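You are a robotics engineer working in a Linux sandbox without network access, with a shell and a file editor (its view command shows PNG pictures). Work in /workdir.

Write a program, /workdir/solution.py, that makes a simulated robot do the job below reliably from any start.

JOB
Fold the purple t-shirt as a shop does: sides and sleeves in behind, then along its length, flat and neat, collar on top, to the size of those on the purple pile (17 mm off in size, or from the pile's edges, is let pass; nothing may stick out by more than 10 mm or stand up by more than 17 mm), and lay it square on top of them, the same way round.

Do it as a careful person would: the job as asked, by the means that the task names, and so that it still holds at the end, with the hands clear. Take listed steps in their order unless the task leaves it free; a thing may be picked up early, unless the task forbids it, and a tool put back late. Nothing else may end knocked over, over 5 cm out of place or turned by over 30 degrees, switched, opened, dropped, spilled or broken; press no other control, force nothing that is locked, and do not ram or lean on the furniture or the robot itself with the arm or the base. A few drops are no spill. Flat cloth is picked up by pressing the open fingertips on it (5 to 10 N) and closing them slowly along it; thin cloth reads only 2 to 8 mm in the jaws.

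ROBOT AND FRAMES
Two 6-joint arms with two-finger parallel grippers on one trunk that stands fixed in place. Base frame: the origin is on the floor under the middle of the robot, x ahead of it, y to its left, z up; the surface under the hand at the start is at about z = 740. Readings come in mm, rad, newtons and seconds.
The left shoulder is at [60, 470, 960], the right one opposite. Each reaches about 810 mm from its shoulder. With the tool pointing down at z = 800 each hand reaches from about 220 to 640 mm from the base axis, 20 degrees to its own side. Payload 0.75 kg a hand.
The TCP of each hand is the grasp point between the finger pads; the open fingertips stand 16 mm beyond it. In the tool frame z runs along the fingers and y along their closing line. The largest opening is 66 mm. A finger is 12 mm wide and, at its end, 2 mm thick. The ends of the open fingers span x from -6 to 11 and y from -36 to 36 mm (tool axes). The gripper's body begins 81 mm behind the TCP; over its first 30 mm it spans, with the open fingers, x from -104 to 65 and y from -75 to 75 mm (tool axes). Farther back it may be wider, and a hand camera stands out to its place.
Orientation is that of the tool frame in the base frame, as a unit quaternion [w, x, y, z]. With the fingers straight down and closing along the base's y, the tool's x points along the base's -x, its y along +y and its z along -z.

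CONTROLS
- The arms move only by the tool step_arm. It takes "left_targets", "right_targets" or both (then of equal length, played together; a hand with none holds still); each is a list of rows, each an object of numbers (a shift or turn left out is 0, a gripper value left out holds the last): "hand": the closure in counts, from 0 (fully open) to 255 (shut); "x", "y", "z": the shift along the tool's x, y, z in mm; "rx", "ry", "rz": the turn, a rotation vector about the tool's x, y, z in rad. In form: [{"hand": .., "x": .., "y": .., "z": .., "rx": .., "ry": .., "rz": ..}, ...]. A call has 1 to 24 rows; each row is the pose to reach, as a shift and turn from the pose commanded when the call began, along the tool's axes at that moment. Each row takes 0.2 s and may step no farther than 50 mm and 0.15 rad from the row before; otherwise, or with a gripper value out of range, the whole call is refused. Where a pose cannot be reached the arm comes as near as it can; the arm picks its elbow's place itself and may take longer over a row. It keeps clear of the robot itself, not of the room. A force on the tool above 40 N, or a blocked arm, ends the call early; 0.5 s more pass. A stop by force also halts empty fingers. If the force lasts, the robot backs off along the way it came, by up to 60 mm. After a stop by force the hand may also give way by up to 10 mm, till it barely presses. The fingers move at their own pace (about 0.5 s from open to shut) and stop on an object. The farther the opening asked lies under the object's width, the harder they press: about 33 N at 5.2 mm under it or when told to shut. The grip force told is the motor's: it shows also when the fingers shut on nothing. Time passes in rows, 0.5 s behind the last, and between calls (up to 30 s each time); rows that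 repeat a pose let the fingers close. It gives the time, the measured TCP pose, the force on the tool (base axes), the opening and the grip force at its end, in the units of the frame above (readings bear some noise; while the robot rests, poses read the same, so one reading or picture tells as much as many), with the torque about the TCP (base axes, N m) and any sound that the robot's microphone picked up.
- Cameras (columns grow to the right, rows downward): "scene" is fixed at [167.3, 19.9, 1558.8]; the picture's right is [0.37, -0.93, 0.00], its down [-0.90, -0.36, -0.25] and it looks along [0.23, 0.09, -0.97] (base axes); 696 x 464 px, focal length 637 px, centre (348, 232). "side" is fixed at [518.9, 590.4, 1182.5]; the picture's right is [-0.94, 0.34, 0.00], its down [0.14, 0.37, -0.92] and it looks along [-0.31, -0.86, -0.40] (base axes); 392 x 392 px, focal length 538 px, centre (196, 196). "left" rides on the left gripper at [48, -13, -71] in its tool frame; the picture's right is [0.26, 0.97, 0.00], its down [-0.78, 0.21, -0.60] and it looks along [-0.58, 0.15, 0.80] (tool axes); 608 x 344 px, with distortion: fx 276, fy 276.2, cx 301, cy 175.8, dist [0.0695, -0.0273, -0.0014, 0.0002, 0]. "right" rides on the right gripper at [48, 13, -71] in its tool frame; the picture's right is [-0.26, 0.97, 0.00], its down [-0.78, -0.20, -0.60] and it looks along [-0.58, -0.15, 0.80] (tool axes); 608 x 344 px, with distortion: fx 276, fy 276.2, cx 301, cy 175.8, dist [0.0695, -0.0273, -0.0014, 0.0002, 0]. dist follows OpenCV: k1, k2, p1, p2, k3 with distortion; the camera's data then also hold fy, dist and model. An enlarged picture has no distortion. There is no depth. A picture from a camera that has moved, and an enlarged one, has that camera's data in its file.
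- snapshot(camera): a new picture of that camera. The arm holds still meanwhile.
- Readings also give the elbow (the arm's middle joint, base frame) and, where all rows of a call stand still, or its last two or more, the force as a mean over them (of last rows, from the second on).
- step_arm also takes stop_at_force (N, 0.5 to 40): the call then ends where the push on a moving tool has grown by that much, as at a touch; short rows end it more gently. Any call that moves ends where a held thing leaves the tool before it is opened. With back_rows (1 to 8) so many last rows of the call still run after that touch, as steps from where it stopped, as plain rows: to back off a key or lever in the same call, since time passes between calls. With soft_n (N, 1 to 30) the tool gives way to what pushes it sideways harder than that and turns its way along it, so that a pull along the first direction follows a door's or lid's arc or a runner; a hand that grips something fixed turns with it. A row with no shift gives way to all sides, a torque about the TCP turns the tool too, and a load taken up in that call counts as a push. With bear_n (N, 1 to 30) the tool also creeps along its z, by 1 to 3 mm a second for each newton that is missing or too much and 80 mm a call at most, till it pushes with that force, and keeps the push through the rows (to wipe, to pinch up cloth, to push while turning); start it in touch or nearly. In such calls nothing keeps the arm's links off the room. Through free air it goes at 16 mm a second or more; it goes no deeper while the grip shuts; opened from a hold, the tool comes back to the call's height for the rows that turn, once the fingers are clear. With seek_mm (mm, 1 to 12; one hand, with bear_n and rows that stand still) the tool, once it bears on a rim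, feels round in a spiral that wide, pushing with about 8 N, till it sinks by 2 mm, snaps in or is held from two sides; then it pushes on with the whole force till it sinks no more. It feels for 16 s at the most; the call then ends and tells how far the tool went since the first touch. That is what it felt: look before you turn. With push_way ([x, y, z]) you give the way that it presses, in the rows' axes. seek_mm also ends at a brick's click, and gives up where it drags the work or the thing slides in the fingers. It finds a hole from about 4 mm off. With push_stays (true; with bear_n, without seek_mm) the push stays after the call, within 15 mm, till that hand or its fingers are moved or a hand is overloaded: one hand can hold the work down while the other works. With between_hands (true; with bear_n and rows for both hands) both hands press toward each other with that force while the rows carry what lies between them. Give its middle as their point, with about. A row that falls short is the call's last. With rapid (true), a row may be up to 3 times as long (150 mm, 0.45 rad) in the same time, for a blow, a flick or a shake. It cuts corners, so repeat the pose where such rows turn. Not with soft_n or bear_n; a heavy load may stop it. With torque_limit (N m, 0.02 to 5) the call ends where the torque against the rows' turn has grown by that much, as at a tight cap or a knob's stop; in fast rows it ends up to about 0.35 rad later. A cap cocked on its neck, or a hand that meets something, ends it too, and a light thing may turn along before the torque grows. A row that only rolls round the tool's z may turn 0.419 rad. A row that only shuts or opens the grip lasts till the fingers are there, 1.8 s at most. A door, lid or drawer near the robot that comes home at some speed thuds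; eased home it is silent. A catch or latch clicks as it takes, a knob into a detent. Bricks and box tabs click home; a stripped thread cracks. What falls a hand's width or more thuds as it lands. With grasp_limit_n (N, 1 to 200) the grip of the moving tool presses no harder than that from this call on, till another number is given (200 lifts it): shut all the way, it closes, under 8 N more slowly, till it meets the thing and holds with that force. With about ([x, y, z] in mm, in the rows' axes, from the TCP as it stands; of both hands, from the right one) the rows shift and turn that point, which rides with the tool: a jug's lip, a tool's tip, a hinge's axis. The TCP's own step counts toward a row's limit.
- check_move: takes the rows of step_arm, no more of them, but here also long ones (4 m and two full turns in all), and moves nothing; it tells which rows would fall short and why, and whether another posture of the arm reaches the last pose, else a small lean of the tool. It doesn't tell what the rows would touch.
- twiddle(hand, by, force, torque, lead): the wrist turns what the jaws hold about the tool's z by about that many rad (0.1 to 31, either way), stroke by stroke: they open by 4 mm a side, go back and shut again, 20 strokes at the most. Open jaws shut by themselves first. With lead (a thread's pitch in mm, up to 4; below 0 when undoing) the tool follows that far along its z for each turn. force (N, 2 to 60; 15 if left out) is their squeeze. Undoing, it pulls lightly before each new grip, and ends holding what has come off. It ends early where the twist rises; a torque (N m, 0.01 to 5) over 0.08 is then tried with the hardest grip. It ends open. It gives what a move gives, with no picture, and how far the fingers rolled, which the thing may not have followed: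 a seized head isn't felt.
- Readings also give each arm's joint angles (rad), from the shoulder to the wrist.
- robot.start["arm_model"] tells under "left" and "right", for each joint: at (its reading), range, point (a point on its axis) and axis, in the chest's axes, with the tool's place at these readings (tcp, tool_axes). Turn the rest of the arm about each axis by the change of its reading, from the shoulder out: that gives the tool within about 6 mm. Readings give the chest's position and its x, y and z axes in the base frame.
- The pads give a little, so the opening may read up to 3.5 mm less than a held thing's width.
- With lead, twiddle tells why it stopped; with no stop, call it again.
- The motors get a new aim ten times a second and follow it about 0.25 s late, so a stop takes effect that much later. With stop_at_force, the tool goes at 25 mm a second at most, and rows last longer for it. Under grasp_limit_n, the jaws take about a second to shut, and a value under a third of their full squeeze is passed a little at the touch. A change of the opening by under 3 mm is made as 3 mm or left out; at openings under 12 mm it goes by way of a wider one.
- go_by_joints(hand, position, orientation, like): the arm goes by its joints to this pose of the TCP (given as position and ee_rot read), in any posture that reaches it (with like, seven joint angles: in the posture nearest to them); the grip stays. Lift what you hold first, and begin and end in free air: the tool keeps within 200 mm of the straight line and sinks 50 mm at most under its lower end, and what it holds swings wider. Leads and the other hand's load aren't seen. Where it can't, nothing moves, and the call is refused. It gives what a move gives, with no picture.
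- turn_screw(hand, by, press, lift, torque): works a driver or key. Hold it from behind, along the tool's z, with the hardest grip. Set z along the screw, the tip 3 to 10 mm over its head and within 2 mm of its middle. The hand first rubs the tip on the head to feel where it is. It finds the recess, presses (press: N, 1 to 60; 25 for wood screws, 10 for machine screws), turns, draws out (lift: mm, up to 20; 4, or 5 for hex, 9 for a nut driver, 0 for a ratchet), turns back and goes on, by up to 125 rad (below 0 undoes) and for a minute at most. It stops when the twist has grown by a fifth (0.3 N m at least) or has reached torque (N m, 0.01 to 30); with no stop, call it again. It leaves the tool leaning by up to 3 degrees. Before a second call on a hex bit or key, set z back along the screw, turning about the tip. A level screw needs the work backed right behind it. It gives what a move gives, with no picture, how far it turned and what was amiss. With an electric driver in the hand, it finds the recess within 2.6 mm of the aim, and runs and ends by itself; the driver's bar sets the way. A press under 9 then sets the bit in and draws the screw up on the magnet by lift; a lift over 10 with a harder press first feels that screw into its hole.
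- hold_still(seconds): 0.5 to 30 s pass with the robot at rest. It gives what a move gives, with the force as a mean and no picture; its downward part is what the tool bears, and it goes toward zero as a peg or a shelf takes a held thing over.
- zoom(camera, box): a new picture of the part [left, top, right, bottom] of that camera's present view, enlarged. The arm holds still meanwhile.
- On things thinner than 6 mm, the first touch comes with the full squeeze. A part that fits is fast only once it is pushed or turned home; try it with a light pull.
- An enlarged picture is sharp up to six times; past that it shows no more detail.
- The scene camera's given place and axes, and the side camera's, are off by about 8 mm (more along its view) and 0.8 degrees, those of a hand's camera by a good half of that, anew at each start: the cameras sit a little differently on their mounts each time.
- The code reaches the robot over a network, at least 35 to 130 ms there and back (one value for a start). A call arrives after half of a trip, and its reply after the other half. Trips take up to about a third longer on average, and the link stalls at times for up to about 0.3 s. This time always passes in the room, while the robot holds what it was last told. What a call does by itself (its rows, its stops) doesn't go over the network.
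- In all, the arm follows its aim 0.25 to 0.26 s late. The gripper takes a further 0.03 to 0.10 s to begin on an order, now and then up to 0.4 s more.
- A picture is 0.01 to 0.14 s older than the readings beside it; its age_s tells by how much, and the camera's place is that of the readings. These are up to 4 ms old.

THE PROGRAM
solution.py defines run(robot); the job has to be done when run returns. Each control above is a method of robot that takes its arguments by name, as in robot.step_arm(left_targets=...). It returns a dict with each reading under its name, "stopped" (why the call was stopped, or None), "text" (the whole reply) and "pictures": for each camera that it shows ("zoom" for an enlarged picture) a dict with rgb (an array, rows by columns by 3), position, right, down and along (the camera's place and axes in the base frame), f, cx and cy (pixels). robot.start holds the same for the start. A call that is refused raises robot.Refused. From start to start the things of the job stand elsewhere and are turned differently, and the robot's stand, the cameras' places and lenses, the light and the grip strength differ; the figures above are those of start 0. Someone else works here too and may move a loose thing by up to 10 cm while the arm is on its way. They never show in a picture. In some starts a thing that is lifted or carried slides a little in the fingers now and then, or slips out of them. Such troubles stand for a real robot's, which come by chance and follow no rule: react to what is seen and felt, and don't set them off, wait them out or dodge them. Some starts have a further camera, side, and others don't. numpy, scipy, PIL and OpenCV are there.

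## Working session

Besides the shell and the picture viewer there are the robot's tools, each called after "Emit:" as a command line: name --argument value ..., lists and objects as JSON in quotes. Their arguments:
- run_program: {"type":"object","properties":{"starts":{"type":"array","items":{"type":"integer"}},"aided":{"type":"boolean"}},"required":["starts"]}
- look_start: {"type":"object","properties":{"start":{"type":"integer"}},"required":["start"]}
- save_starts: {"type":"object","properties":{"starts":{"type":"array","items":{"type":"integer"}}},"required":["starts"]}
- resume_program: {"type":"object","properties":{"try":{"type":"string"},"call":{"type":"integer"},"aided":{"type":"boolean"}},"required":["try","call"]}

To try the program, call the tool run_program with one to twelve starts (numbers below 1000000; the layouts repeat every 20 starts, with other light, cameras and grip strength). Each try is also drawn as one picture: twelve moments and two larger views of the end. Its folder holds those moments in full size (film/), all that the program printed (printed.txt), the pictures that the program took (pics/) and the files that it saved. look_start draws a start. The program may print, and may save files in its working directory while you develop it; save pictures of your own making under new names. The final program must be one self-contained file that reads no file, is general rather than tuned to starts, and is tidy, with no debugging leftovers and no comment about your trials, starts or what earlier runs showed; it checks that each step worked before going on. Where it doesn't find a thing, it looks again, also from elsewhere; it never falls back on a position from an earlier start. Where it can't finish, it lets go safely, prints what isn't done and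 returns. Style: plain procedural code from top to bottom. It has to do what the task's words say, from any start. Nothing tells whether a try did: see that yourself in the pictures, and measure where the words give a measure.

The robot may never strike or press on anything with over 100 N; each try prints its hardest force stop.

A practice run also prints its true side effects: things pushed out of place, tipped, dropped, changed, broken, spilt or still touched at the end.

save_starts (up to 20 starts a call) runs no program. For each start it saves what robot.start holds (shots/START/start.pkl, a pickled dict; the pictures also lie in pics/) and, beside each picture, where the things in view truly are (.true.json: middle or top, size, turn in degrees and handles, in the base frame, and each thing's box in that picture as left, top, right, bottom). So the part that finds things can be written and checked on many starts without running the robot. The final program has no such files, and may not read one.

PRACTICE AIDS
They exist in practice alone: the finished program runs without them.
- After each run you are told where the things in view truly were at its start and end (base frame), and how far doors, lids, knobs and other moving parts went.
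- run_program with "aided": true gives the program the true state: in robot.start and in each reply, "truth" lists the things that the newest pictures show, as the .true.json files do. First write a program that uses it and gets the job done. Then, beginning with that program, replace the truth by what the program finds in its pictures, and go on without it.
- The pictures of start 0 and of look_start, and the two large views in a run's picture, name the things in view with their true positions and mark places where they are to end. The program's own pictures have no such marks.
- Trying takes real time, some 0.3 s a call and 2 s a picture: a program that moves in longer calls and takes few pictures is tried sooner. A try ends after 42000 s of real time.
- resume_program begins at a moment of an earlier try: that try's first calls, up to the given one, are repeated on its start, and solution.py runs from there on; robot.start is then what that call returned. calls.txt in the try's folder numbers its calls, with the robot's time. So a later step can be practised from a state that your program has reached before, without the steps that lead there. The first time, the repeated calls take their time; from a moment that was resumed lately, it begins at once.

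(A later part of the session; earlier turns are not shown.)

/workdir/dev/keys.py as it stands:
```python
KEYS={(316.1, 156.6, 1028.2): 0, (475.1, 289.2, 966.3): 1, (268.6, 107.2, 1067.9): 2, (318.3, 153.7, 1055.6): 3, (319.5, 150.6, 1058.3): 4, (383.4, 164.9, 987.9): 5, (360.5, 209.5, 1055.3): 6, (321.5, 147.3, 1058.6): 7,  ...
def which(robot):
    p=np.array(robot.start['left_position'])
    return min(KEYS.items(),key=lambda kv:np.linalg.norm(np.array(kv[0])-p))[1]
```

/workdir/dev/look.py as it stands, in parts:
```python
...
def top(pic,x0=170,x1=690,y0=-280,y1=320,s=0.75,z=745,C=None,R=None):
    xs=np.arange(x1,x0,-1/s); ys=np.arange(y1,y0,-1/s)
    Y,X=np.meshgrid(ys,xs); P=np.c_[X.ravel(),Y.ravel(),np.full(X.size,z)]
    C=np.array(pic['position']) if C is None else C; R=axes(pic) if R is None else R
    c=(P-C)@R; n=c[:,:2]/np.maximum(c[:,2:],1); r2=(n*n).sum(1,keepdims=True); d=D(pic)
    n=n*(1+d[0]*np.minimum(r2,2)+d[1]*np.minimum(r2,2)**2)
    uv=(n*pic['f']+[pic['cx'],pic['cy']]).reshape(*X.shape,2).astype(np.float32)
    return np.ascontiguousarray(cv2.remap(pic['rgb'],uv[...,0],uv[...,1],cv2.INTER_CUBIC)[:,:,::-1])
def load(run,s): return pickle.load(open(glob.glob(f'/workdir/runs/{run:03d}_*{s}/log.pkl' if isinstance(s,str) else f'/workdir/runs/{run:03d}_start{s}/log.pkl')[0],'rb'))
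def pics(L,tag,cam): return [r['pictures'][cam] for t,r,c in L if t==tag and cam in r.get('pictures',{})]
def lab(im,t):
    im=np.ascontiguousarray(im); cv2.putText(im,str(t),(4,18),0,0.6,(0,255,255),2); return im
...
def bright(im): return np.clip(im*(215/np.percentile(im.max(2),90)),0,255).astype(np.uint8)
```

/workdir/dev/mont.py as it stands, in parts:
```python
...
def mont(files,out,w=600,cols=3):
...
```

View /workdir/pics/m.png

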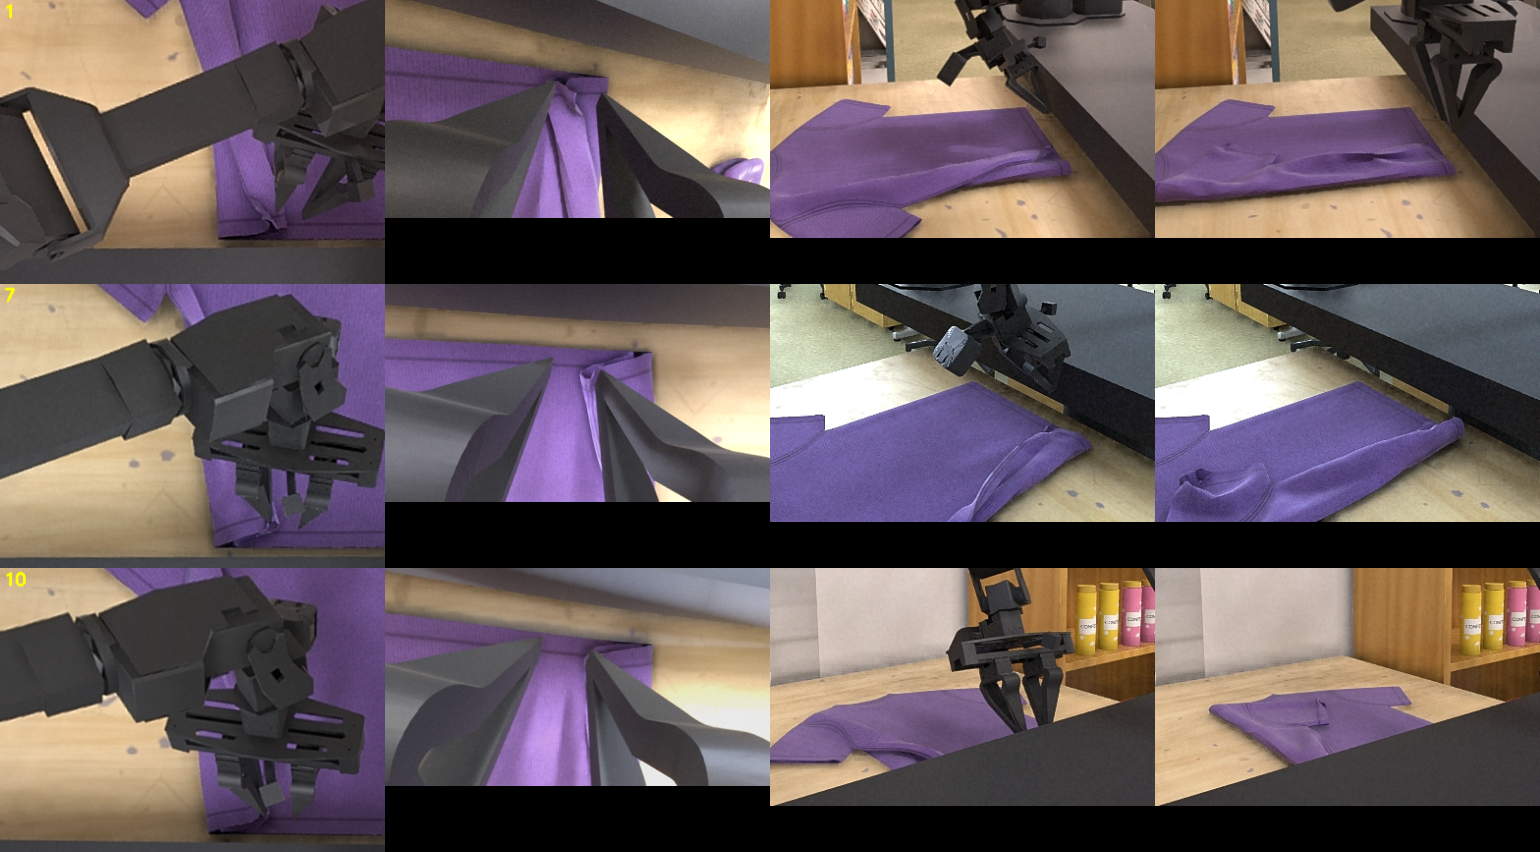

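```bash
cd /workdir; ls dev runs; cat dev/build.sh dev/lib0.py
```

```text
dev:
build.sh
cal1.py
e1.py
e2.py
e3.py
e4.py
keys.py
lib0.py
lib1.py
lib2.py
look.py
mont.py
tips.py
vis0.py

runs:
002_start1
003_start1
004_start1
004_start14
004_start17
004_start2
005_start0
005_start1
005_start10
005_start15
005_start16
005_start17
005_start3
005_start4
005_start5
005_start6
005_start7
005_start9
006_start0
006_start1
006_start10
006_start15
006_start16
006_start6
006_start7
006_start9
#!/bin/bash
cd /workdir/dev
(cat lib0.py keys.py vis0.py; sed -n '2,/^if __name__/p' tips.py | head -n -1; cat "$@") > ../solution.py; python3 -m py_compile ../solution.py; date
import numpy as np, cv2, pickle, time
from scipy.spatial.transform import Rotation as Rot

HANDS=('left','right')
SH={'left':np.array([60.,470,960]),'right':np.array([60.,-470,960])}
CMD={}
LAST={}
LOG=[]
def q2R(q): return Rot.from_quat([q[1],q[2],q[3],q[0]]).as_matrix()
def pose(r,h): return np.array(r[h+'_position'],float), q2R(r[h+'_ee_rot'])
def init(robot):
    LAST.update(robot.start)
    for h in HANDS:
        p,R=pose(robot.start,h); CMD[h]=[p,R,0]
def ori(close_az=90., tilt=0., tilt_az=0.):
    """closing line azimuth (deg), fingers leaning by tilt toward tilt_az"""
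    R=Rot.from_euler('z',close_az-90,degrees=True).as_matrix()@np.diag([-1.,1,-1])
    a=np.radians(tilt_az)
    ax=np.array([np.sin(a),-np.cos(a),0])
    return Rot.from_rotvec(ax*np.radians(tilt)).as_matrix()@R
def note(r,tag=''):
    LAST.update(r)
    LOG.append((tag,{k:v for k,v in r.items()},{h:[np.copy(CMD[h][0]),np.copy(CMD[h][1]),CMD[h][2]] for h in HANDS}))
    return r
OUT=open("out.txt","w")
def log(*a): print(*a,file=OUT,flush=True)
def show(tag,hs=HANDS):
    r=LAST
    for h in hs:
        p,R=pose(r,h)
        e=Rot.from_matrix(R@CMD[h][1].T).as_rotvec()*57.3
        log(f"{tag:14s} t={r['time']:.1f} {h[0]} p={np.round(p,1)} err={np.round(p-CMD[h][0],1)} rot={np.round(e,1)} F={r[h+'_ft_force']} gap={r[h+'_finger_gap']} gf={r[h+'_gripper_force']} stop={r.get('stopped')}")
def play(robot,paths,tag='',**kw):
    n=len(next(iter(paths.values())))
    for i in range(0,n,24):
        a={}
        for h,path in paths.items():
            p0,R0,_=CMD[h]; rows=[]
            for p,R,g in path[i:i+24]:
                d=R0.T@(p-p0); w=Rot.from_matrix(R0.T@R).as_rotvec()
                rows.append(dict(hand=int(round(g)),x=float(d[0]),y=float(d[1]),z=float(d[2]),rx=float(w[0]),ry=float(w[1]),rz=float(w[2])))
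            a[h+'_targets']=rows
        r=robot.step_arm(**a,**kw)
        for h,path in paths.items():
            CMD[h]=list(path[min(i+23,n-1)])
        note(r,tag)
        if r['stopped']:
            print('STOPPED',tag,r['stopped']); break
    return r
def legs(start,ways,step=40.,turn=0.13):
    """start: {h:(p,R,g)}, ways: list of {h:(p,R,g)}"""
    out={h:[] for h in start}; cur={h:list(v) for h,v in start.items()}
    for w in ways:
        n=1; tgt={}
        for h in cur:
            t=list(w.get(h,cur[h]))+[None]*2
            t=[cur[h][k] if t[k] is None else t[k] for k in range(3)]
            t[0]=np.array(t[0],float); tgt[h]=t
            n=max(n,np.linalg.norm(t[0]-cur[h][0])/w.get('step',step),Rot.from_matrix(cur[h][1].T@t[1]).magnitude()/turn,w.get('n',1))
        n=int(np.ceil(n))
        for h in cur:
            p0,R0,g0=cur[h]; p1,R1,g1=tgt[h]; rv=Rot.from_matrix(R0.T@R1).as_rotvec()
            for k in range(1,n+1):
                s=k/n; out[h].append((p0+s*(p1-p0),R0@Rot.from_rotvec(rv*s).as_matrix(),g0+s*(g1-g0)))
            cur[h]=tgt[h]
    return out
def go(robot,*ways,step=40.,tag='',**kw):
    hs=[h for h in HANDS if any(h in w for w in ways)]
    return play(robot,legs({h:CMD[h] for h in hs},ways,step),tag,**kw)
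def snap(robot,cam,tag=''):
    r=robot.snapshot(camera=cam); note(r,tag); return r['pictures'][cam]
def dump(name='log.pkl'):
    pickle.dump(LOG,open(name,'wb'))
def check(robot,h,p,R):
    p0,R0,g=CMD[h]; d=R0.T@(np.array(p,float)-p0); w=Rot.from_matrix(R0.T@R).as_rotvec()
    return robot.check_move(**{h+'_targets':[dict(hand=0.,x=float(d[0]),y=float(d[1]),z=float(d[2]),rx=float(w[0]),ry=float(w[1]),rz=float(w[2]))]})
def tip(p,R): return np.array(p,float)-16*R[:,2]
```

```bash
cd /workdir/dev; cat keys.py vis0.py tips.py lib1.py lib2.py e4.py look.py mont.py
```

```text
KEYS={(316.1, 156.6, 1028.2): 0, (475.1, 289.2, 966.3): 1, (268.6, 107.2, 1067.9): 2, (318.3, 153.7, 1055.6): 3, (319.5, 150.6, 1058.3): 4, (383.4, 164.9, 987.9): 5, (360.5, 209.5, 1055.3): 6, (321.5, 147.3, 1058.6): 7, (426.0, 252.8, 989.7): 8, (406.1, 202.1, 974.8): 9, (385.8, 157.0, 966.9): 10, (379.5, 172.8, 997.5): 11, (363.7, 204.2, 1036.5): 12, (383.8, 162.7, 968.2): 13, (358.1, 215.0, 1008.0): 14, (378.6, 174.0, 985.0): 15, (400.5, 237.7, 1040.2): 16, (301.9, 183.0, 1073.9): 17, (364.9, 202.7, 1033.1): 18, (266.2, 112.8, 1074.3): 19}
def which(robot):
    p=np.array(robot.start['left_position'])
    return min(KEYS.items(),key=lambda kv:np.linalg.norm(np.array(kv[0])-p))[1]
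import numpy as np, cv2, pickle
from scipy.spatial.transform import Rotation as Rot
from scipy.optimize import least_squares
def axes(pic): 
    M=np.array([pic['right'],pic['down'],pic['along']],float).T
    u,_,v=np.linalg.svd(M); return u@v
def K(pic): return np.array([[pic['f'],0,pic['cx']],[0,pic.get('fy',pic['f']),pic['cy']],[0,0,1.]])
def D(pic): return np.array(pic.get('dist',np.zeros(5)),float)
def rays(pic,uv):
    n=cv2.undistortPoints(np.array(uv,float).reshape(-1,1,2),K(pic),D(pic)).reshape(-1,2)
    return np.c_[n,np.ones(len(n))]
def ground(pic,uv,z,C=None,R=None):
    C=np.array(pic['position']) if C is None else C; R=axes(pic) if R is None else R
    d=rays(pic,uv)@R.T
    return C+d*((z-C[2])/d[:,2])[:,None]
def project(pic,P,C=None,R=None):
    C=np.array(pic['position']) if C is None else C; R=axes(pic) if R is None else R
    c=(np.array(P,float).reshape(-1,3)-C)@R
    return cv2.projectPoints(c,np.zeros(3),np.zeros(3),K(pic),D(pic))[0].reshape(-1,2)
def masks(rgb):
    f=cv2.GaussianBlur(rgb,(0,0),0.8).astype(np.float32)+4
    r,g,b=f[...,0],f[...,1],f[...,2]
    pur=(np.log(b/g)>0.17)&(np.log(r/g)>-0.0)&(b>45)
    wood=(np.log(r/b)>0.15)&(np.log(g/b)>0.08)&(r>70)
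    return pur,wood
def edgepts(rgb):
    pur,wood=masks(rgb)
    pur=cv2.morphologyEx(pur.astype(np.uint8),cv2.MORPH_OPEN,np.ones((3,3)))
    cs,_=cv2.findContours(pur,cv2.RETR_EXTERNAL,cv2.CHAIN_APPROX_NONE)
    c=max(cs,key=cv2.contourArea).reshape(-1,2)
    near=cv2.dilate(wood.astype(np.uint8),np.ones((7,7)))
    h,w=pur.shape
    ok=(near[c[:,1],c[:,0]]>0)&(c[:,0]>2)&(c[:,1]>2)&(c[:,0]<w-3)&(c[:,1]<h-3)
    return c,ok
from vis0 import *
def tip_corners(rgbs,h):
    v=np.max([cv2.GaussianBlur(a,(0,0),0.8).max(2) for a in rgbs],0).astype(np.float32)
    flip=h=='right'
    if flip: v=v[:,::-1]
    out=[]
    for (x0,x1,y0,y1),dirs in (((130,260,50,170),((1,-1),(1,0.27))),((340,470,100,230),((-0.15,-1),(-1,-0.17)))):
        w=cv2.resize(v[y0:y1,x0:x1],None,fx=4,fy=4,interpolation=cv2.INTER_CUBIC)
        dark=np.percentile(w,8); lit=np.percentile(w,75)
        m=(w<dark+0.5*(lit-dark)).astype(np.uint8)
        m=cv2.morphologyEx(m,cv2.MORPH_OPEN,np.ones((5,5)))
        n,lab,st,_=cv2.connectedComponentsWithStats(m)
        yy,xx=np.nonzero(lab==1+np.argmax(st[1:,4]))
        for d in dirs:
            s=(xx*d[0]+yy*d[1])/np.hypot(*d); k=s>s.max()-1.5
            out.append([x0+(xx[k].mean()-1.5)/4,y0+(yy[k].mean()-1.5)/4])
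    out=np.array(out)
    if flip: out[:,0]=v.shape[1]-1-out[:,0]
    return out
if __name__=='__main__':
  for h,sg in (('left',1),('right',-1)):
    A=[]
    for s in range(20):
        st=pickle.load(open(f'../shots/{s}/start.pkl','rb'))
        pic=st['pictures'][h]; Rt=Rot.from_quat(np.roll(st[h+'_ee_rot'],-1)).as_matrix()
        uv=tip_corners([pic['rgb']],h)
        G=ground(pic,uv,16,np.array([48,-13*sg,-71.]),Rt.T@axes(pic))[:,:2]*[1,sg]
        A.append(G.ravel())
    A=np.array(A); print(h,np.round(np.median(A,0),1),np.round(A.std(0),1))
    c=A.reshape(-1,4,2); sc=66/((c[:,2:,1].mean(1)-c[:,:2,1].mean(1)))
    N=(c-c.mean(1,keepdims=True))*sc[:,None,None]
    print(np.round(N.reshape(-1,8),1)[:8]); print(np.round(np.median(N,0).ravel(),2), np.round(np.median(c.mean(1),0),1), np.median(sc))
MOUNT={}
def calibrate(pics,h,r):
    sg=1 if h=='left' else -1
    uv=tip_corners([p['rgb'] for p in pics],h)
    Rc=pose(r,h)[1].T@axes(pics[-1])
    P=np.array([[5.8,-33.1*sg,16],[-3.8,-32.9*sg,16],[5.8,33.1*sg,16],[-3.8,32.9*sg,16]])
    s=least_squares(lambda c:(project(pics[-1],P,c,Rc)-uv).ravel(),[48,-13*sg,-71.],loss='soft_l1')
    MOUNT[h]=(s.x,Rc); log('mount',h,np.round(s.x,1),np.round(np.abs(s.fun).max(),1))
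def campose(h):
    p,R=pose(LAST,h); return p+R@MOUNT[h][0],R@MOUNT[h][1]
def tippos(h):
    p,R=pose(LAST,h); return p+16*R[:,2]
def counts(w): return 255*(1-w/66.)
HALF=np.array([(200,166.5),(470,166.5),(456,202),(546,252),(578,200),(606,150),(634,85),(650.5,51),(642,38),(636,0)],float)
YC=19.7
POLY=np.vstack([HALF,(HALF[::-1]*[1,-1])[1:]])+[0,YC]
def sd(P,V):
    A=V; B=np.roll(V,-1,0); e=B-A
    t=np.clip(((P[:,None]-A)*e).sum(-1)/(e*e).sum(-1),0,1)
    d=P[:,None]-(A+t[...,None]*e); dd=np.linalg.norm(d,axis=-1); k=dd.argmin(1); i=np.arange(len(P))
    s=np.sign(e[k,0]*d[i,k,1]-e[k,1]*d[i,k,0]); return dd[i,k]*s
def local_offset(robot,h,E,poly=POLY):
    pic=snap(robot,h,'hover'); c,ok=edgepts(pic['rgb'])
    G=ground(pic,c[ok],742,*campose(h))[:,:2]
    G=G[np.linalg.norm(G-E,axis=1)<60]
    if len(G)<10: log('no edge'); return np.zeros(2)
    G=G[::max(1,len(G)//60)]
    s=least_squares(lambda t:np.r_[sd(G-t,poly),t/2],[0,0],loss='soft_l1')
    log('offset',h,np.round(s.x,1),len(G),np.round(np.median(np.abs(s.fun)),1)); return s.x
def T(p,R,g=None): return (np.array(p,float)-16*R[:,2],R,g)
def settle(robot,targets,n=2,tol=1.5):
    for i in range(n):
        e={h:np.array(t,float)-tippos(h) for h,t in targets.items()}
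        if max(np.linalg.norm(v[:2]) for v in e.values())<tol and max(abs(v[2]) for v in e.values())<3: break
        go(robot,{h:(CMD[h][0]+e[h],) for h in e},tag='settle')
def survey0(robot):
    init(robot); pics={h:[robot.start['pictures'][h]] for h in HANDS}
    go(robot,{'left':([300,330,1000],ori()),'right':([300,-300,1000],ori())})
    snap(robot,'scene','clear')
    for h in HANDS: pics[h].append(snap(robot,h,'view'))
    go(robot,{'left':([520,330,880],ori()),'right':([440,-190,830],ori())})
    for h in HANDS: pics[h].append(snap(robot,h,'view'))
    go(robot,{'left':([300,230,830],ori()),'right':([300,-200,830],ori())})
    for h in HANDS: pics[h].append(snap(robot,h,'view')); calibrate(pics[h],h,LAST)
def shots(robot,tag,cams=('scene','side')):
    for c in cams: snap(robot,c,tag)
    t=[t for t in LAST.get('truth',[]) if t['name']=='purple t-shirt']
    if t: log(tag,{k:t[0][k] for k in ('own_corners','neck','top_z') if k in t[0]})
def unit(az): return np.array([np.cos(np.radians(az)),np.sin(np.radians(az))])
def pinch(robot,specs,rows=3,poly=POLY):
    """specs {h:dict(E,az,d,w,R)}: E edge point, az outward closing direction"""
    for h,s in specs.items():
        s['c']=np.array(s['E'],float)+unit(s['az'])*(s['w']/2-s['d'])
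    go(robot,{h:T([*s['c'],810],s['R'],counts(s['w'])) for h,s in specs.items()},{h:T([*s['c'],756],s['R']) for h,s in specs.items()})
    for h,s in specs.items():
        s['off']=local_offset(robot,h,np.array(s['E'],float),poly); s['c']=s['c']+s['off']
    settle(robot,{h:[*s['c'],752] for h,s in specs.items()}); show('hover',specs)
    for h in specs: snap(robot,h,'hover2')
    go(robot,{**{h:(CMD[h][0]-[0,0,tippos(h)[2]-740+s.get('press',8)],) for h,s in specs.items()},'n':2}); show('press',specs)
    for h in specs: snap(robot,h,'press')
    go(robot,{**{h:(CMD[h][0]-np.r_[unit(s['az'])*s.get('keep',1)*(s['w']/2-2),0],None,255) for h,s in specs.items()},'n':rows},{'n':1}); show('closed',specs)
    for h,s in specs.items():
        snap(robot,h,'closed'); s['p0']=s['c']-unit(s['az'])*s.get('keep',1)*(s['w']/2-2)
def arc(robot,specs,n=10,tag='arc'):
    for part in ((1,n//2),(n//2+1,n)):
        ways=[]
        for k in range(part[0],part[1]+1):
            w={}
            for h,s in specs.items():
                a=np.pi*k/n; u=(1-np.cos(a))/2; p=s['p0']+(s['p1']-s['p0'])*u
                d=np.linalg.norm(s['p1']-s['p0'])/2
                R=s['R']@Rot.from_rotvec(Rot.from_matrix(s['R'].T@s['R1']).as_rotvec()*k/n).as_matrix()
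                z=742+s.get('h',0.75)*d*np.sin(a)+(s.get('z1',750)-742)*k/n+(8 if k<=n*0.6 else 0)
                w[h]=T([*p,z],R)
            ways.append(w)
        go(robot,*ways,step=25,tag=tag); show(tag,specs); shots(robot,tag,('scene','side',*specs))
def release(robot,specs):
    w1={};w2={}
    for h,s in specs.items():
        d=s['p1']-s['p0']; d=d/np.linalg.norm(d)
        w1[h]=(CMD[h][0]+np.r_[d*6,5],None,counts(30)); w2[h]=(CMD[h][0]+np.r_[d*s.get('out',20),60],None)
    go(robot,{**w1,'n':3},{**w2,'n':4}); show('released',specs); shots(robot,'released',('scene','side',*specs))
def shirt():
    return [t for t in LAST['truth'] if t['name']=='purple t-shirt'][0]
def find_corner(robot,h,E,az,z=742):
    pic=snap(robot,h,'hover'); c,ok=edgepts(pic['rgb'])
    G=ground(pic,c[ok],z,*campose(h))[:,:2]
    G=G[np.linalg.norm(G-E,axis=1)<45]
    if len(G)<10: log('no corner'); return np.array(E,float)
    s=G@unit(az); C=G[s>s.max()-2].mean(0)
    log('corner',h,np.round(C,1),'off',np.round(C-E,1)); return C
def stiff(h,p): return 0.9*(560/np.linalg.norm(np.array(p[:2])-SH[h][:2]))**2
def pinch2(robot,specs):
    for h,s in specs.items():
        s['E']=np.array(s['E'],float); s['c']=s['E']+unit(s['az'])*(s['w']/2-s['d'])
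    go(robot,{h:T([*s['c'],max(810,tippos(h)[2]-60)],s['R'],0) for h,s in specs.items()},{h:T([*s['c'],s.get('zh',768)],s['R']) for h,s in specs.items()})
    for h,s in specs.items():
        s['off']=(find_corner(robot,h,s['E'],s.get('caz',s['az']),s.get('zc',742))-s['E']) if s.get('corner',True) else s['measure'](robot,h,s)
        s['c']=s['c']+s['off']
    go(robot,{**{h:T([*s['c'],s.get('zh',768)-14],s['R'],counts(s['w'])) for h,s in specs.items()},'n':3}); show('hover',specs)
    w={}
    for h,s in specs.items():
        e=s['c']-tippos(h)[:2]; p=CMD[h][0]+np.r_[e,0]; p[2]=741-s.get('F',11)/stiff(h,p)-16*s['R'][2,2]; w[h]=(p,)
    go(robot,{**w,'n':3}); show('press',specs)
    w={h:(CMD[h][0]-[0,0,(10-LAST[h+'_ft_force'][2])/stiff(h,CMD[h][0])],) for h in specs if LAST[h+'_ft_force'][2]<7}
    if w: go(robot,w); show('press2',w)
    for h in specs: snap(robot,h,'press')
    go(robot,{**{h:(CMD[h][0]-np.r_[unit(s['az'])*(s['w']/2-2),0],None,255) for h,s in specs.items()},'n':3},{'n':1}); show('closed',specs)
    for h,s in specs.items():
        snap(robot,h,'closed'); s['p0']=tippos(h)[:2]
def slerp(A,B,u): return A@Rot.from_rotvec(Rot.from_matrix(A.T@B).as_rotvec()*u).as_matrix()
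def arc2(robot,specs,n=12,tag='arc',step=30):
    ways=[]
    for k in range(1,n+1):
        w={}
        for h,s in specs.items():
            a=np.pi*k/n; u=(1-np.cos(a))/2; p=s['p0']+(s['p1']-s['p0'])*u
            d=np.linalg.norm(s['p1']-s['p0'])/2
            z=min(s.get('h',0.7)*d*np.sin(a),8+1.3*2*d*u)
            z+=746+(s.get('z1',752)-746)*u
            w[h]=T([*p,z],slerp(s['R'],s['R1'],u))
        ways.append(w)
    go(robot,*ways,step=step,tag=tag); show(tag,specs); shots(robot,tag,('scene','side',*specs))
def release2(robot,specs):
    w1={};w2={}
    for h,s in specs.items():
        d=s['p1']-s['p0']; d=d/np.linalg.norm(d)
        w1[h]=(CMD[h][0]+np.r_[d*s.get('in',8),3],None,counts(s.get('wr',26))); w2[h]=(CMD[h][0]+np.r_[d*s.get('out',25),70],None)
    go(robot,{**w1,'n':2},{**w2,'n':3}); show('released',specs); shots(robot,'released',('scene','side',*specs))
def mir(R,sg):
    if sg>0: return R
    M=np.diag([1.,-1,1]); return M@R@M
def sleeve_fold(robot,h,second,d=22,hh=0.7,half=90):
    sg=1 if h=='left' else -1; oc=shirt()['own_corners']
    E=np.array(oc[2 if sg>0 else 3][:2]); az=100 if second else 75
    s=dict(E=E,az=az*sg,d=d,w=d+10,R=mir(ori(az),sg),R1=mir(ori(85,38,-22),sg),h=hh,z1=754)
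    pinch2(robot,{h:s})
    m=np.array([546,252])-unit(75)*d
    s['p1']=np.array([m[0],YC+sg*(2*half-m[1])])+s['off']*0.5
    arc2(robot,{h:s}); release2(robot,{h:s})
def hem_fold(robot,h,second,d=22,hh=0.7,half=90,endtilt=25):
    sg=1 if h=='left' else -1; oc=shirt()['own_corners']
    E=np.array(oc[1 if sg>0 else 0][:2]); az=100 if second else 118
    R1=Rot.from_euler('x',endtilt,degrees=True).as_matrix()@ori(80,28,180)
    s=dict(E=E,az=az*sg,caz=(100 if second else 135)*sg,d=d,w=d+10,R=mir(ori(az,15 if second else 30,az+90),sg),R1=mir(R1,sg),h=hh)
    pinch2(robot,{h:s})
    m=np.array([200,166.5])-unit(135 if second else 118)*d
    s['p1']=np.array([m[0],YC+sg*(2*half-m[1])])+s['off']*0.5
    arc2(robot,{h:s},n=8,step=25); release2(robot,{h:s})
def run(robot):
    v=which(robot); survey0(robot)
    go(robot,{'right':([260,-300,950],ori())})
    first,d,hh,et={0:('s',22,0.7,25),1:('h',22,0.7,25),6:('s',28,0.7,0),7:('h',28,0.7,0),16:('s',17,0.55,40),15:('h',17,0.55,40),9:('s',22,0.85,0),10:('h',22,0.85,0)}[v]
    if first=='s':
        sleeve_fold(robot,'left',False,d,hh); hem_fold(robot,'left',True,d,hh,endtilt=et)
    else:
        hem_fold(robot,'left',False,d,hh,endtilt=et); sleeve_fold(robot,'left',True,d,hh)
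    go(robot,{'left':([300,330,950],ori()),'right':([260,-300,950],ori())}); shots(robot,'end')
    dump()
from vis0 import *
from mont import mont
import sys,glob,os
def top(pic,x0=170,x1=690,y0=-280,y1=320,s=0.75,z=745,C=None,R=None):
    xs=np.arange(x1,x0,-1/s); ys=np.arange(y1,y0,-1/s)
    Y,X=np.meshgrid(ys,xs); P=np.c_[X.ravel(),Y.ravel(),np.full(X.size,z)]
    C=np.array(pic['position']) if C is None else C; R=axes(pic) if R is None else R
    c=(P-C)@R; n=c[:,:2]/np.maximum(c[:,2:],1); r2=(n*n).sum(1,keepdims=True); d=D(pic)
    n=n*(1+d[0]*np.minimum(r2,2)+d[1]*np.minimum(r2,2)**2)
    uv=(n*pic['f']+[pic['cx'],pic['cy']]).reshape(*X.shape,2).astype(np.float32)
    return np.ascontiguousarray(cv2.remap(pic['rgb'],uv[...,0],uv[...,1],cv2.INTER_CUBIC)[:,:,::-1])
def load(run,s): return pickle.load(open(glob.glob(f'/workdir/runs/{run:03d}_*{s}/log.pkl' if isinstance(s,str) else f'/workdir/runs/{run:03d}_start{s}/log.pkl')[0],'rb'))
def pics(L,tag,cam): return [r['pictures'][cam] for t,r,c in L if t==tag and cam in r.get('pictures',{})]
def lab(im,t):
    im=np.ascontiguousarray(im); cv2.putText(im,str(t),(4,18),0,0.6,(0,255,255),2); return im
def bgr(p): return np.ascontiguousarray(p['rgb'][:,:,::-1])
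def bright(im): return np.clip(im*(215/np.percentile(im.max(2),90)),0,255).astype(np.uint8)
import sys,cv2,numpy as np,os
def mont(files,out,w=600,cols=3):
    ims=[]
    for f in files:
        im=cv2.imread(f) if isinstance(f,str) else f
        s=w/im.shape[1]; im=cv2.resize(im,None,fx=s,fy=s,interpolation=cv2.INTER_AREA if s<1 else cv2.INTER_CUBIC)
        if isinstance(f,str): cv2.putText(im,os.path.basename(f)[:-4],(4,16),0,0.55,(0,255,255),1)
        ims.append(im)
    rows=[]
    for i in range(0,len(ims),cols):
        r=ims[i:i+cols]; h=max(a.shape[0] for a in r)
        R=np.zeros((h,w*cols,3),np.uint8)
        for k,a in enumerate(r): R[:a.shape[0],k*w:k*w+a.shape[1]]=a[:,:w]
        rows.append(R)
    cv2.imwrite(out,np.vstack(rows))
if __name__=='__main__':
    mont(sys.argv[3:],'/workdir/pics/m.png',int(sys.argv[1]),int(sys.argv[2]))
```

View /workdir/start0/pics/000_scene.png

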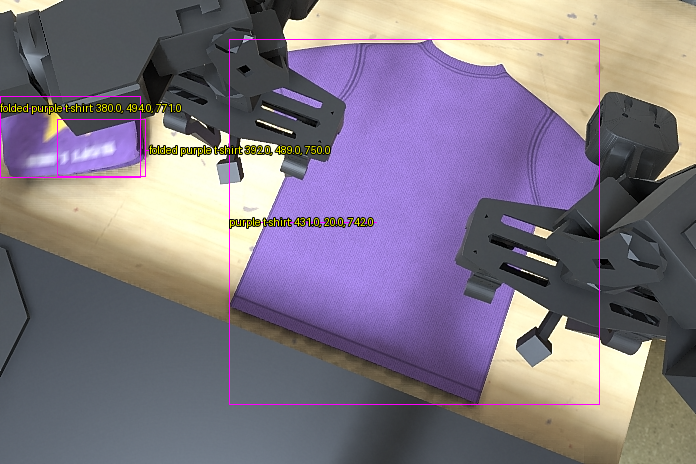

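```bash
cd /workdir; ls runs/006_start0 runs/006_start0/film; cat runs/006_start0/out.txt | cut -c1-260; cat runs/006_start0/calls.txt | head -70; cat shots/0/pics/*scene*.true.json | head -c 3000
```

```text
runs/006_start0:
calls.txt
film
film.png
log.pkl
out.txt
pics
printed.txt
solution.py

runs/006_start0/film:
00_0s.png
01_2s.png
02_8s.png
03_14s.png
04_19s.png
05_21s.png
06_21s.png
07_26s.png
08_30s.png
09_32s.png
10_34s.png
11_35s.png
mount left [ 45.5  -9.1 -67.5] 0.4
mount right [ 50.    7.3 -78.7] 1.3
corner left [541.1 274.3] off [-4.9  2.3]
hover          t=11.5 l p=[541.2 264.4 774.6] err=[ 1.7 -4.1  4.6] rot=[-0.5  0.1  0.2] F=[1.3, -1.1, 4.3] gap=32.3 gf=0.1 stop=None
press          t=12.7 l p=[540.6 265.2 756.4] err=[ 2.8 -7.6  9.8] rot=[-0.8 -0.5 -0.3] F=[5.0, -2.7, 10.7] gap=32.3 gf=0.0 stop=None
closed         t=14.2 l p=[539.7 259.7 756.4] err=[5.5 0.5 9.8] rot=[-0.7 -0.7  0.4] F=[1.8, 1.6, 11.6] gap=2.7 gf=6.1 stop=None
arc            t=19.0 l p=[529.1 -25.2 768.9] err=[0.4 1.  2.3] rot=[0.2 0.4 0.1] F=[-3.4, 5.1, 3.5] gap=2.7 gf=5.7 stop=None
arc {'own_corners': [[205.0, -141.0, 742.0], [210.0, 91.0, 746.0], [549.0, -20.0, 756.0], [548.0, -224.0, 742.0]], 'neck': [635.0, 29.0, 742.0], 'top_z': 775.0}
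released       t=20.8 l p=[527.2 -52.  834.5] err=[-1.3 -0.8 -2.1] rot=[0.2 0.1 0.1] F=[-13.9, 17.6, 1.3] gap=25.5 gf=0.1 stop=None
released {'own_corners': [[205.0, -141.0, 742.0], [210.0, 91.0, 746.0], [546.0, -28.0, 753.0], [548.0, -224.0, 742.0]], 'neck': [635.0, 29.0, 742.0], 'top_z': 767.0}
corner left [213.  103.8] off [ 3.  12.8]
hover          t=25.1 l p=[219.4  94.9 774.4] err=[ 1.3 -3.7  4.9] rot=[-0.3 -0.6 -0.2] F=[0.8, -2.4, 4.1] gap=32.0 gf=0.1 stop=None
press          t=26.4 l p=[219.2  97.1 758.3] err=[ 2.6 -5.3  8.1] rot=[-0.9 -0.7 -0.4] F=[0.6, -0.9, 11.0] gap=31.6 gf=0.0 stop=None
closed         t=27.8 l p=[222.4  87.6 758.1] err=[ 3.4 -1.1  7.9] rot=[-0.7 -0.2  0.1] F=[-4.3, 10.0, 10.5] gap=6.1 gf=17.4 stop=None
arc            t=30.0 l p=[227.3  49.7 767. ] err=[2.8 0.5 2.2] rot=[-0.1 -0.3  0.5] F=[-6.7, 15.9, 3.7] gap=4.8 gf=33.0 stop=None
arc {'own_corners': [[197.0, -129.0, 742.0], [214.0, 62.0, 749.0], [539.0, -28.0, 753.0], [541.0, -222.0, 742.0]], 'neck': [633.0, 28.0, 742.0], 'top_z': 775.0}
released       t=31.8 l p=[223.5  30.  820.3] err=[  0.    5.8 -14.5] rot=[ 1.6  0.4 -0.1] F=[1.0, -2.1, -7.1] gap=26.2 gf=0.0 stop=None
released {'own_corners': [[197.0, -129.0, 742.0], [214.0, 80.0, 752.0], [539.0, -28.0, 753.0], [541.0, -222.0, 742.0]], 'neck': [633.0, 28.0, 742.0], 'top_z': 768.0}
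end {'own_corners': [[197.0, -129.0, 742.0], [214.0, 80.0, 752.0], [539.0, -28.0, 753.0], [541.0, -222.0, 742.0]], 'neck': [633.0, 28.0, 742.0], 'top_z': 768.0}
1 1.8 s step_arm
2 1.8 s snapshot
3 1.9 s snapshot
4 2.0 s snapshot
5 4.0 s step_arm
6 4.0 s snapshot
7 4.1 s snapshot
8 6.1 s step_arm
9 6.2 s snapshot
10 6.3 s snapshot
11 7.9 s step_arm
12 10.3 s step_arm
13 10.3 s snapshot
14 11.5 s step_arm
15 12.7 s step_arm
16 12.8 s snapshot
17 14.2 s step_arm
18 14.2 s snapshot
19 19.0 s step_arm
20 19.1 s snapshot
21 19.1 s snapshot
22 19.2 s snapshot
23 20.8 s step_arm
24 20.9 s snapshot
25 20.9 s snapshot
26 21.0 s snapshot
27 23.8 s step_arm
28 23.9 s snapshot
29 25.1 s step_arm
30 26.4 s step_arm
31 26.4 s snapshot
32 27.8 s step_arm
33 27.9 s snapshot
34 30.0 s step_arm
35 30.1 s snapshot
36 30.2 s snapshot
37 30.2 s snapshot
38 31.8 s step_arm
39 31.9 s snapshot
40 32.0 s snapshot
41 32.0 s snapshot
42 34.4 s step_arm
43 34.5 s snapshot
44 34.5 s snapshot
{"time_s": 0.0, "things": [{"name": "purple t-shirt", "centre": [431.0, 20.0, 742.0], "corners": [[546.0, 272.0, 743.0], [200.0, 186.0, 742.0], [200.0, -147.0, 742.0], [546.0, -232.0, 743.0]], "top_z": 748.0, "own_corners": [[200.0, -147.0, 742.0], [200.0, 186.0, 742.0], [546.0, 272.0, 743.0], [546.0, -232.0, 743.0]], "lies_open": 1.0, "neck": [634.0, 20.0, 742.0], "box": [229, 39, 599, 404]}, {"name": "folded purple t-shirt", "centre": [380.0, 494.0, 771.0], "size": [189.0, 229.0, 21.0], "yaw": -59.0, "tilt": 0, "foot_top_z": [761.0, 782.0], "box": [0, 96, 140, 177]}, {"name": "folded purple t-shirt", "centre": [392.0, 489.0, 750.0], "size": [189.0, 229.0, 21.0], "yaw": -62.0, "tilt": 0, "foot_top_z": [738.0, 762.0], "box": [57, 119, 145, 176]}]}
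```

```bash
cd /workdir/dev; cat > v.py <<'E'
from look import *
ims=[]
for s in (0,6,9,1,7,10):
    L=load(6,s)
    for p in pics(L,'released','scene')[:1]+pics(L,'end','scene'):
        ims.append(lab(bright(top(p)),s))
mont(ims,'../pics/m.png',400,4)
E
python3 v.py
```

```text
(no output)
```

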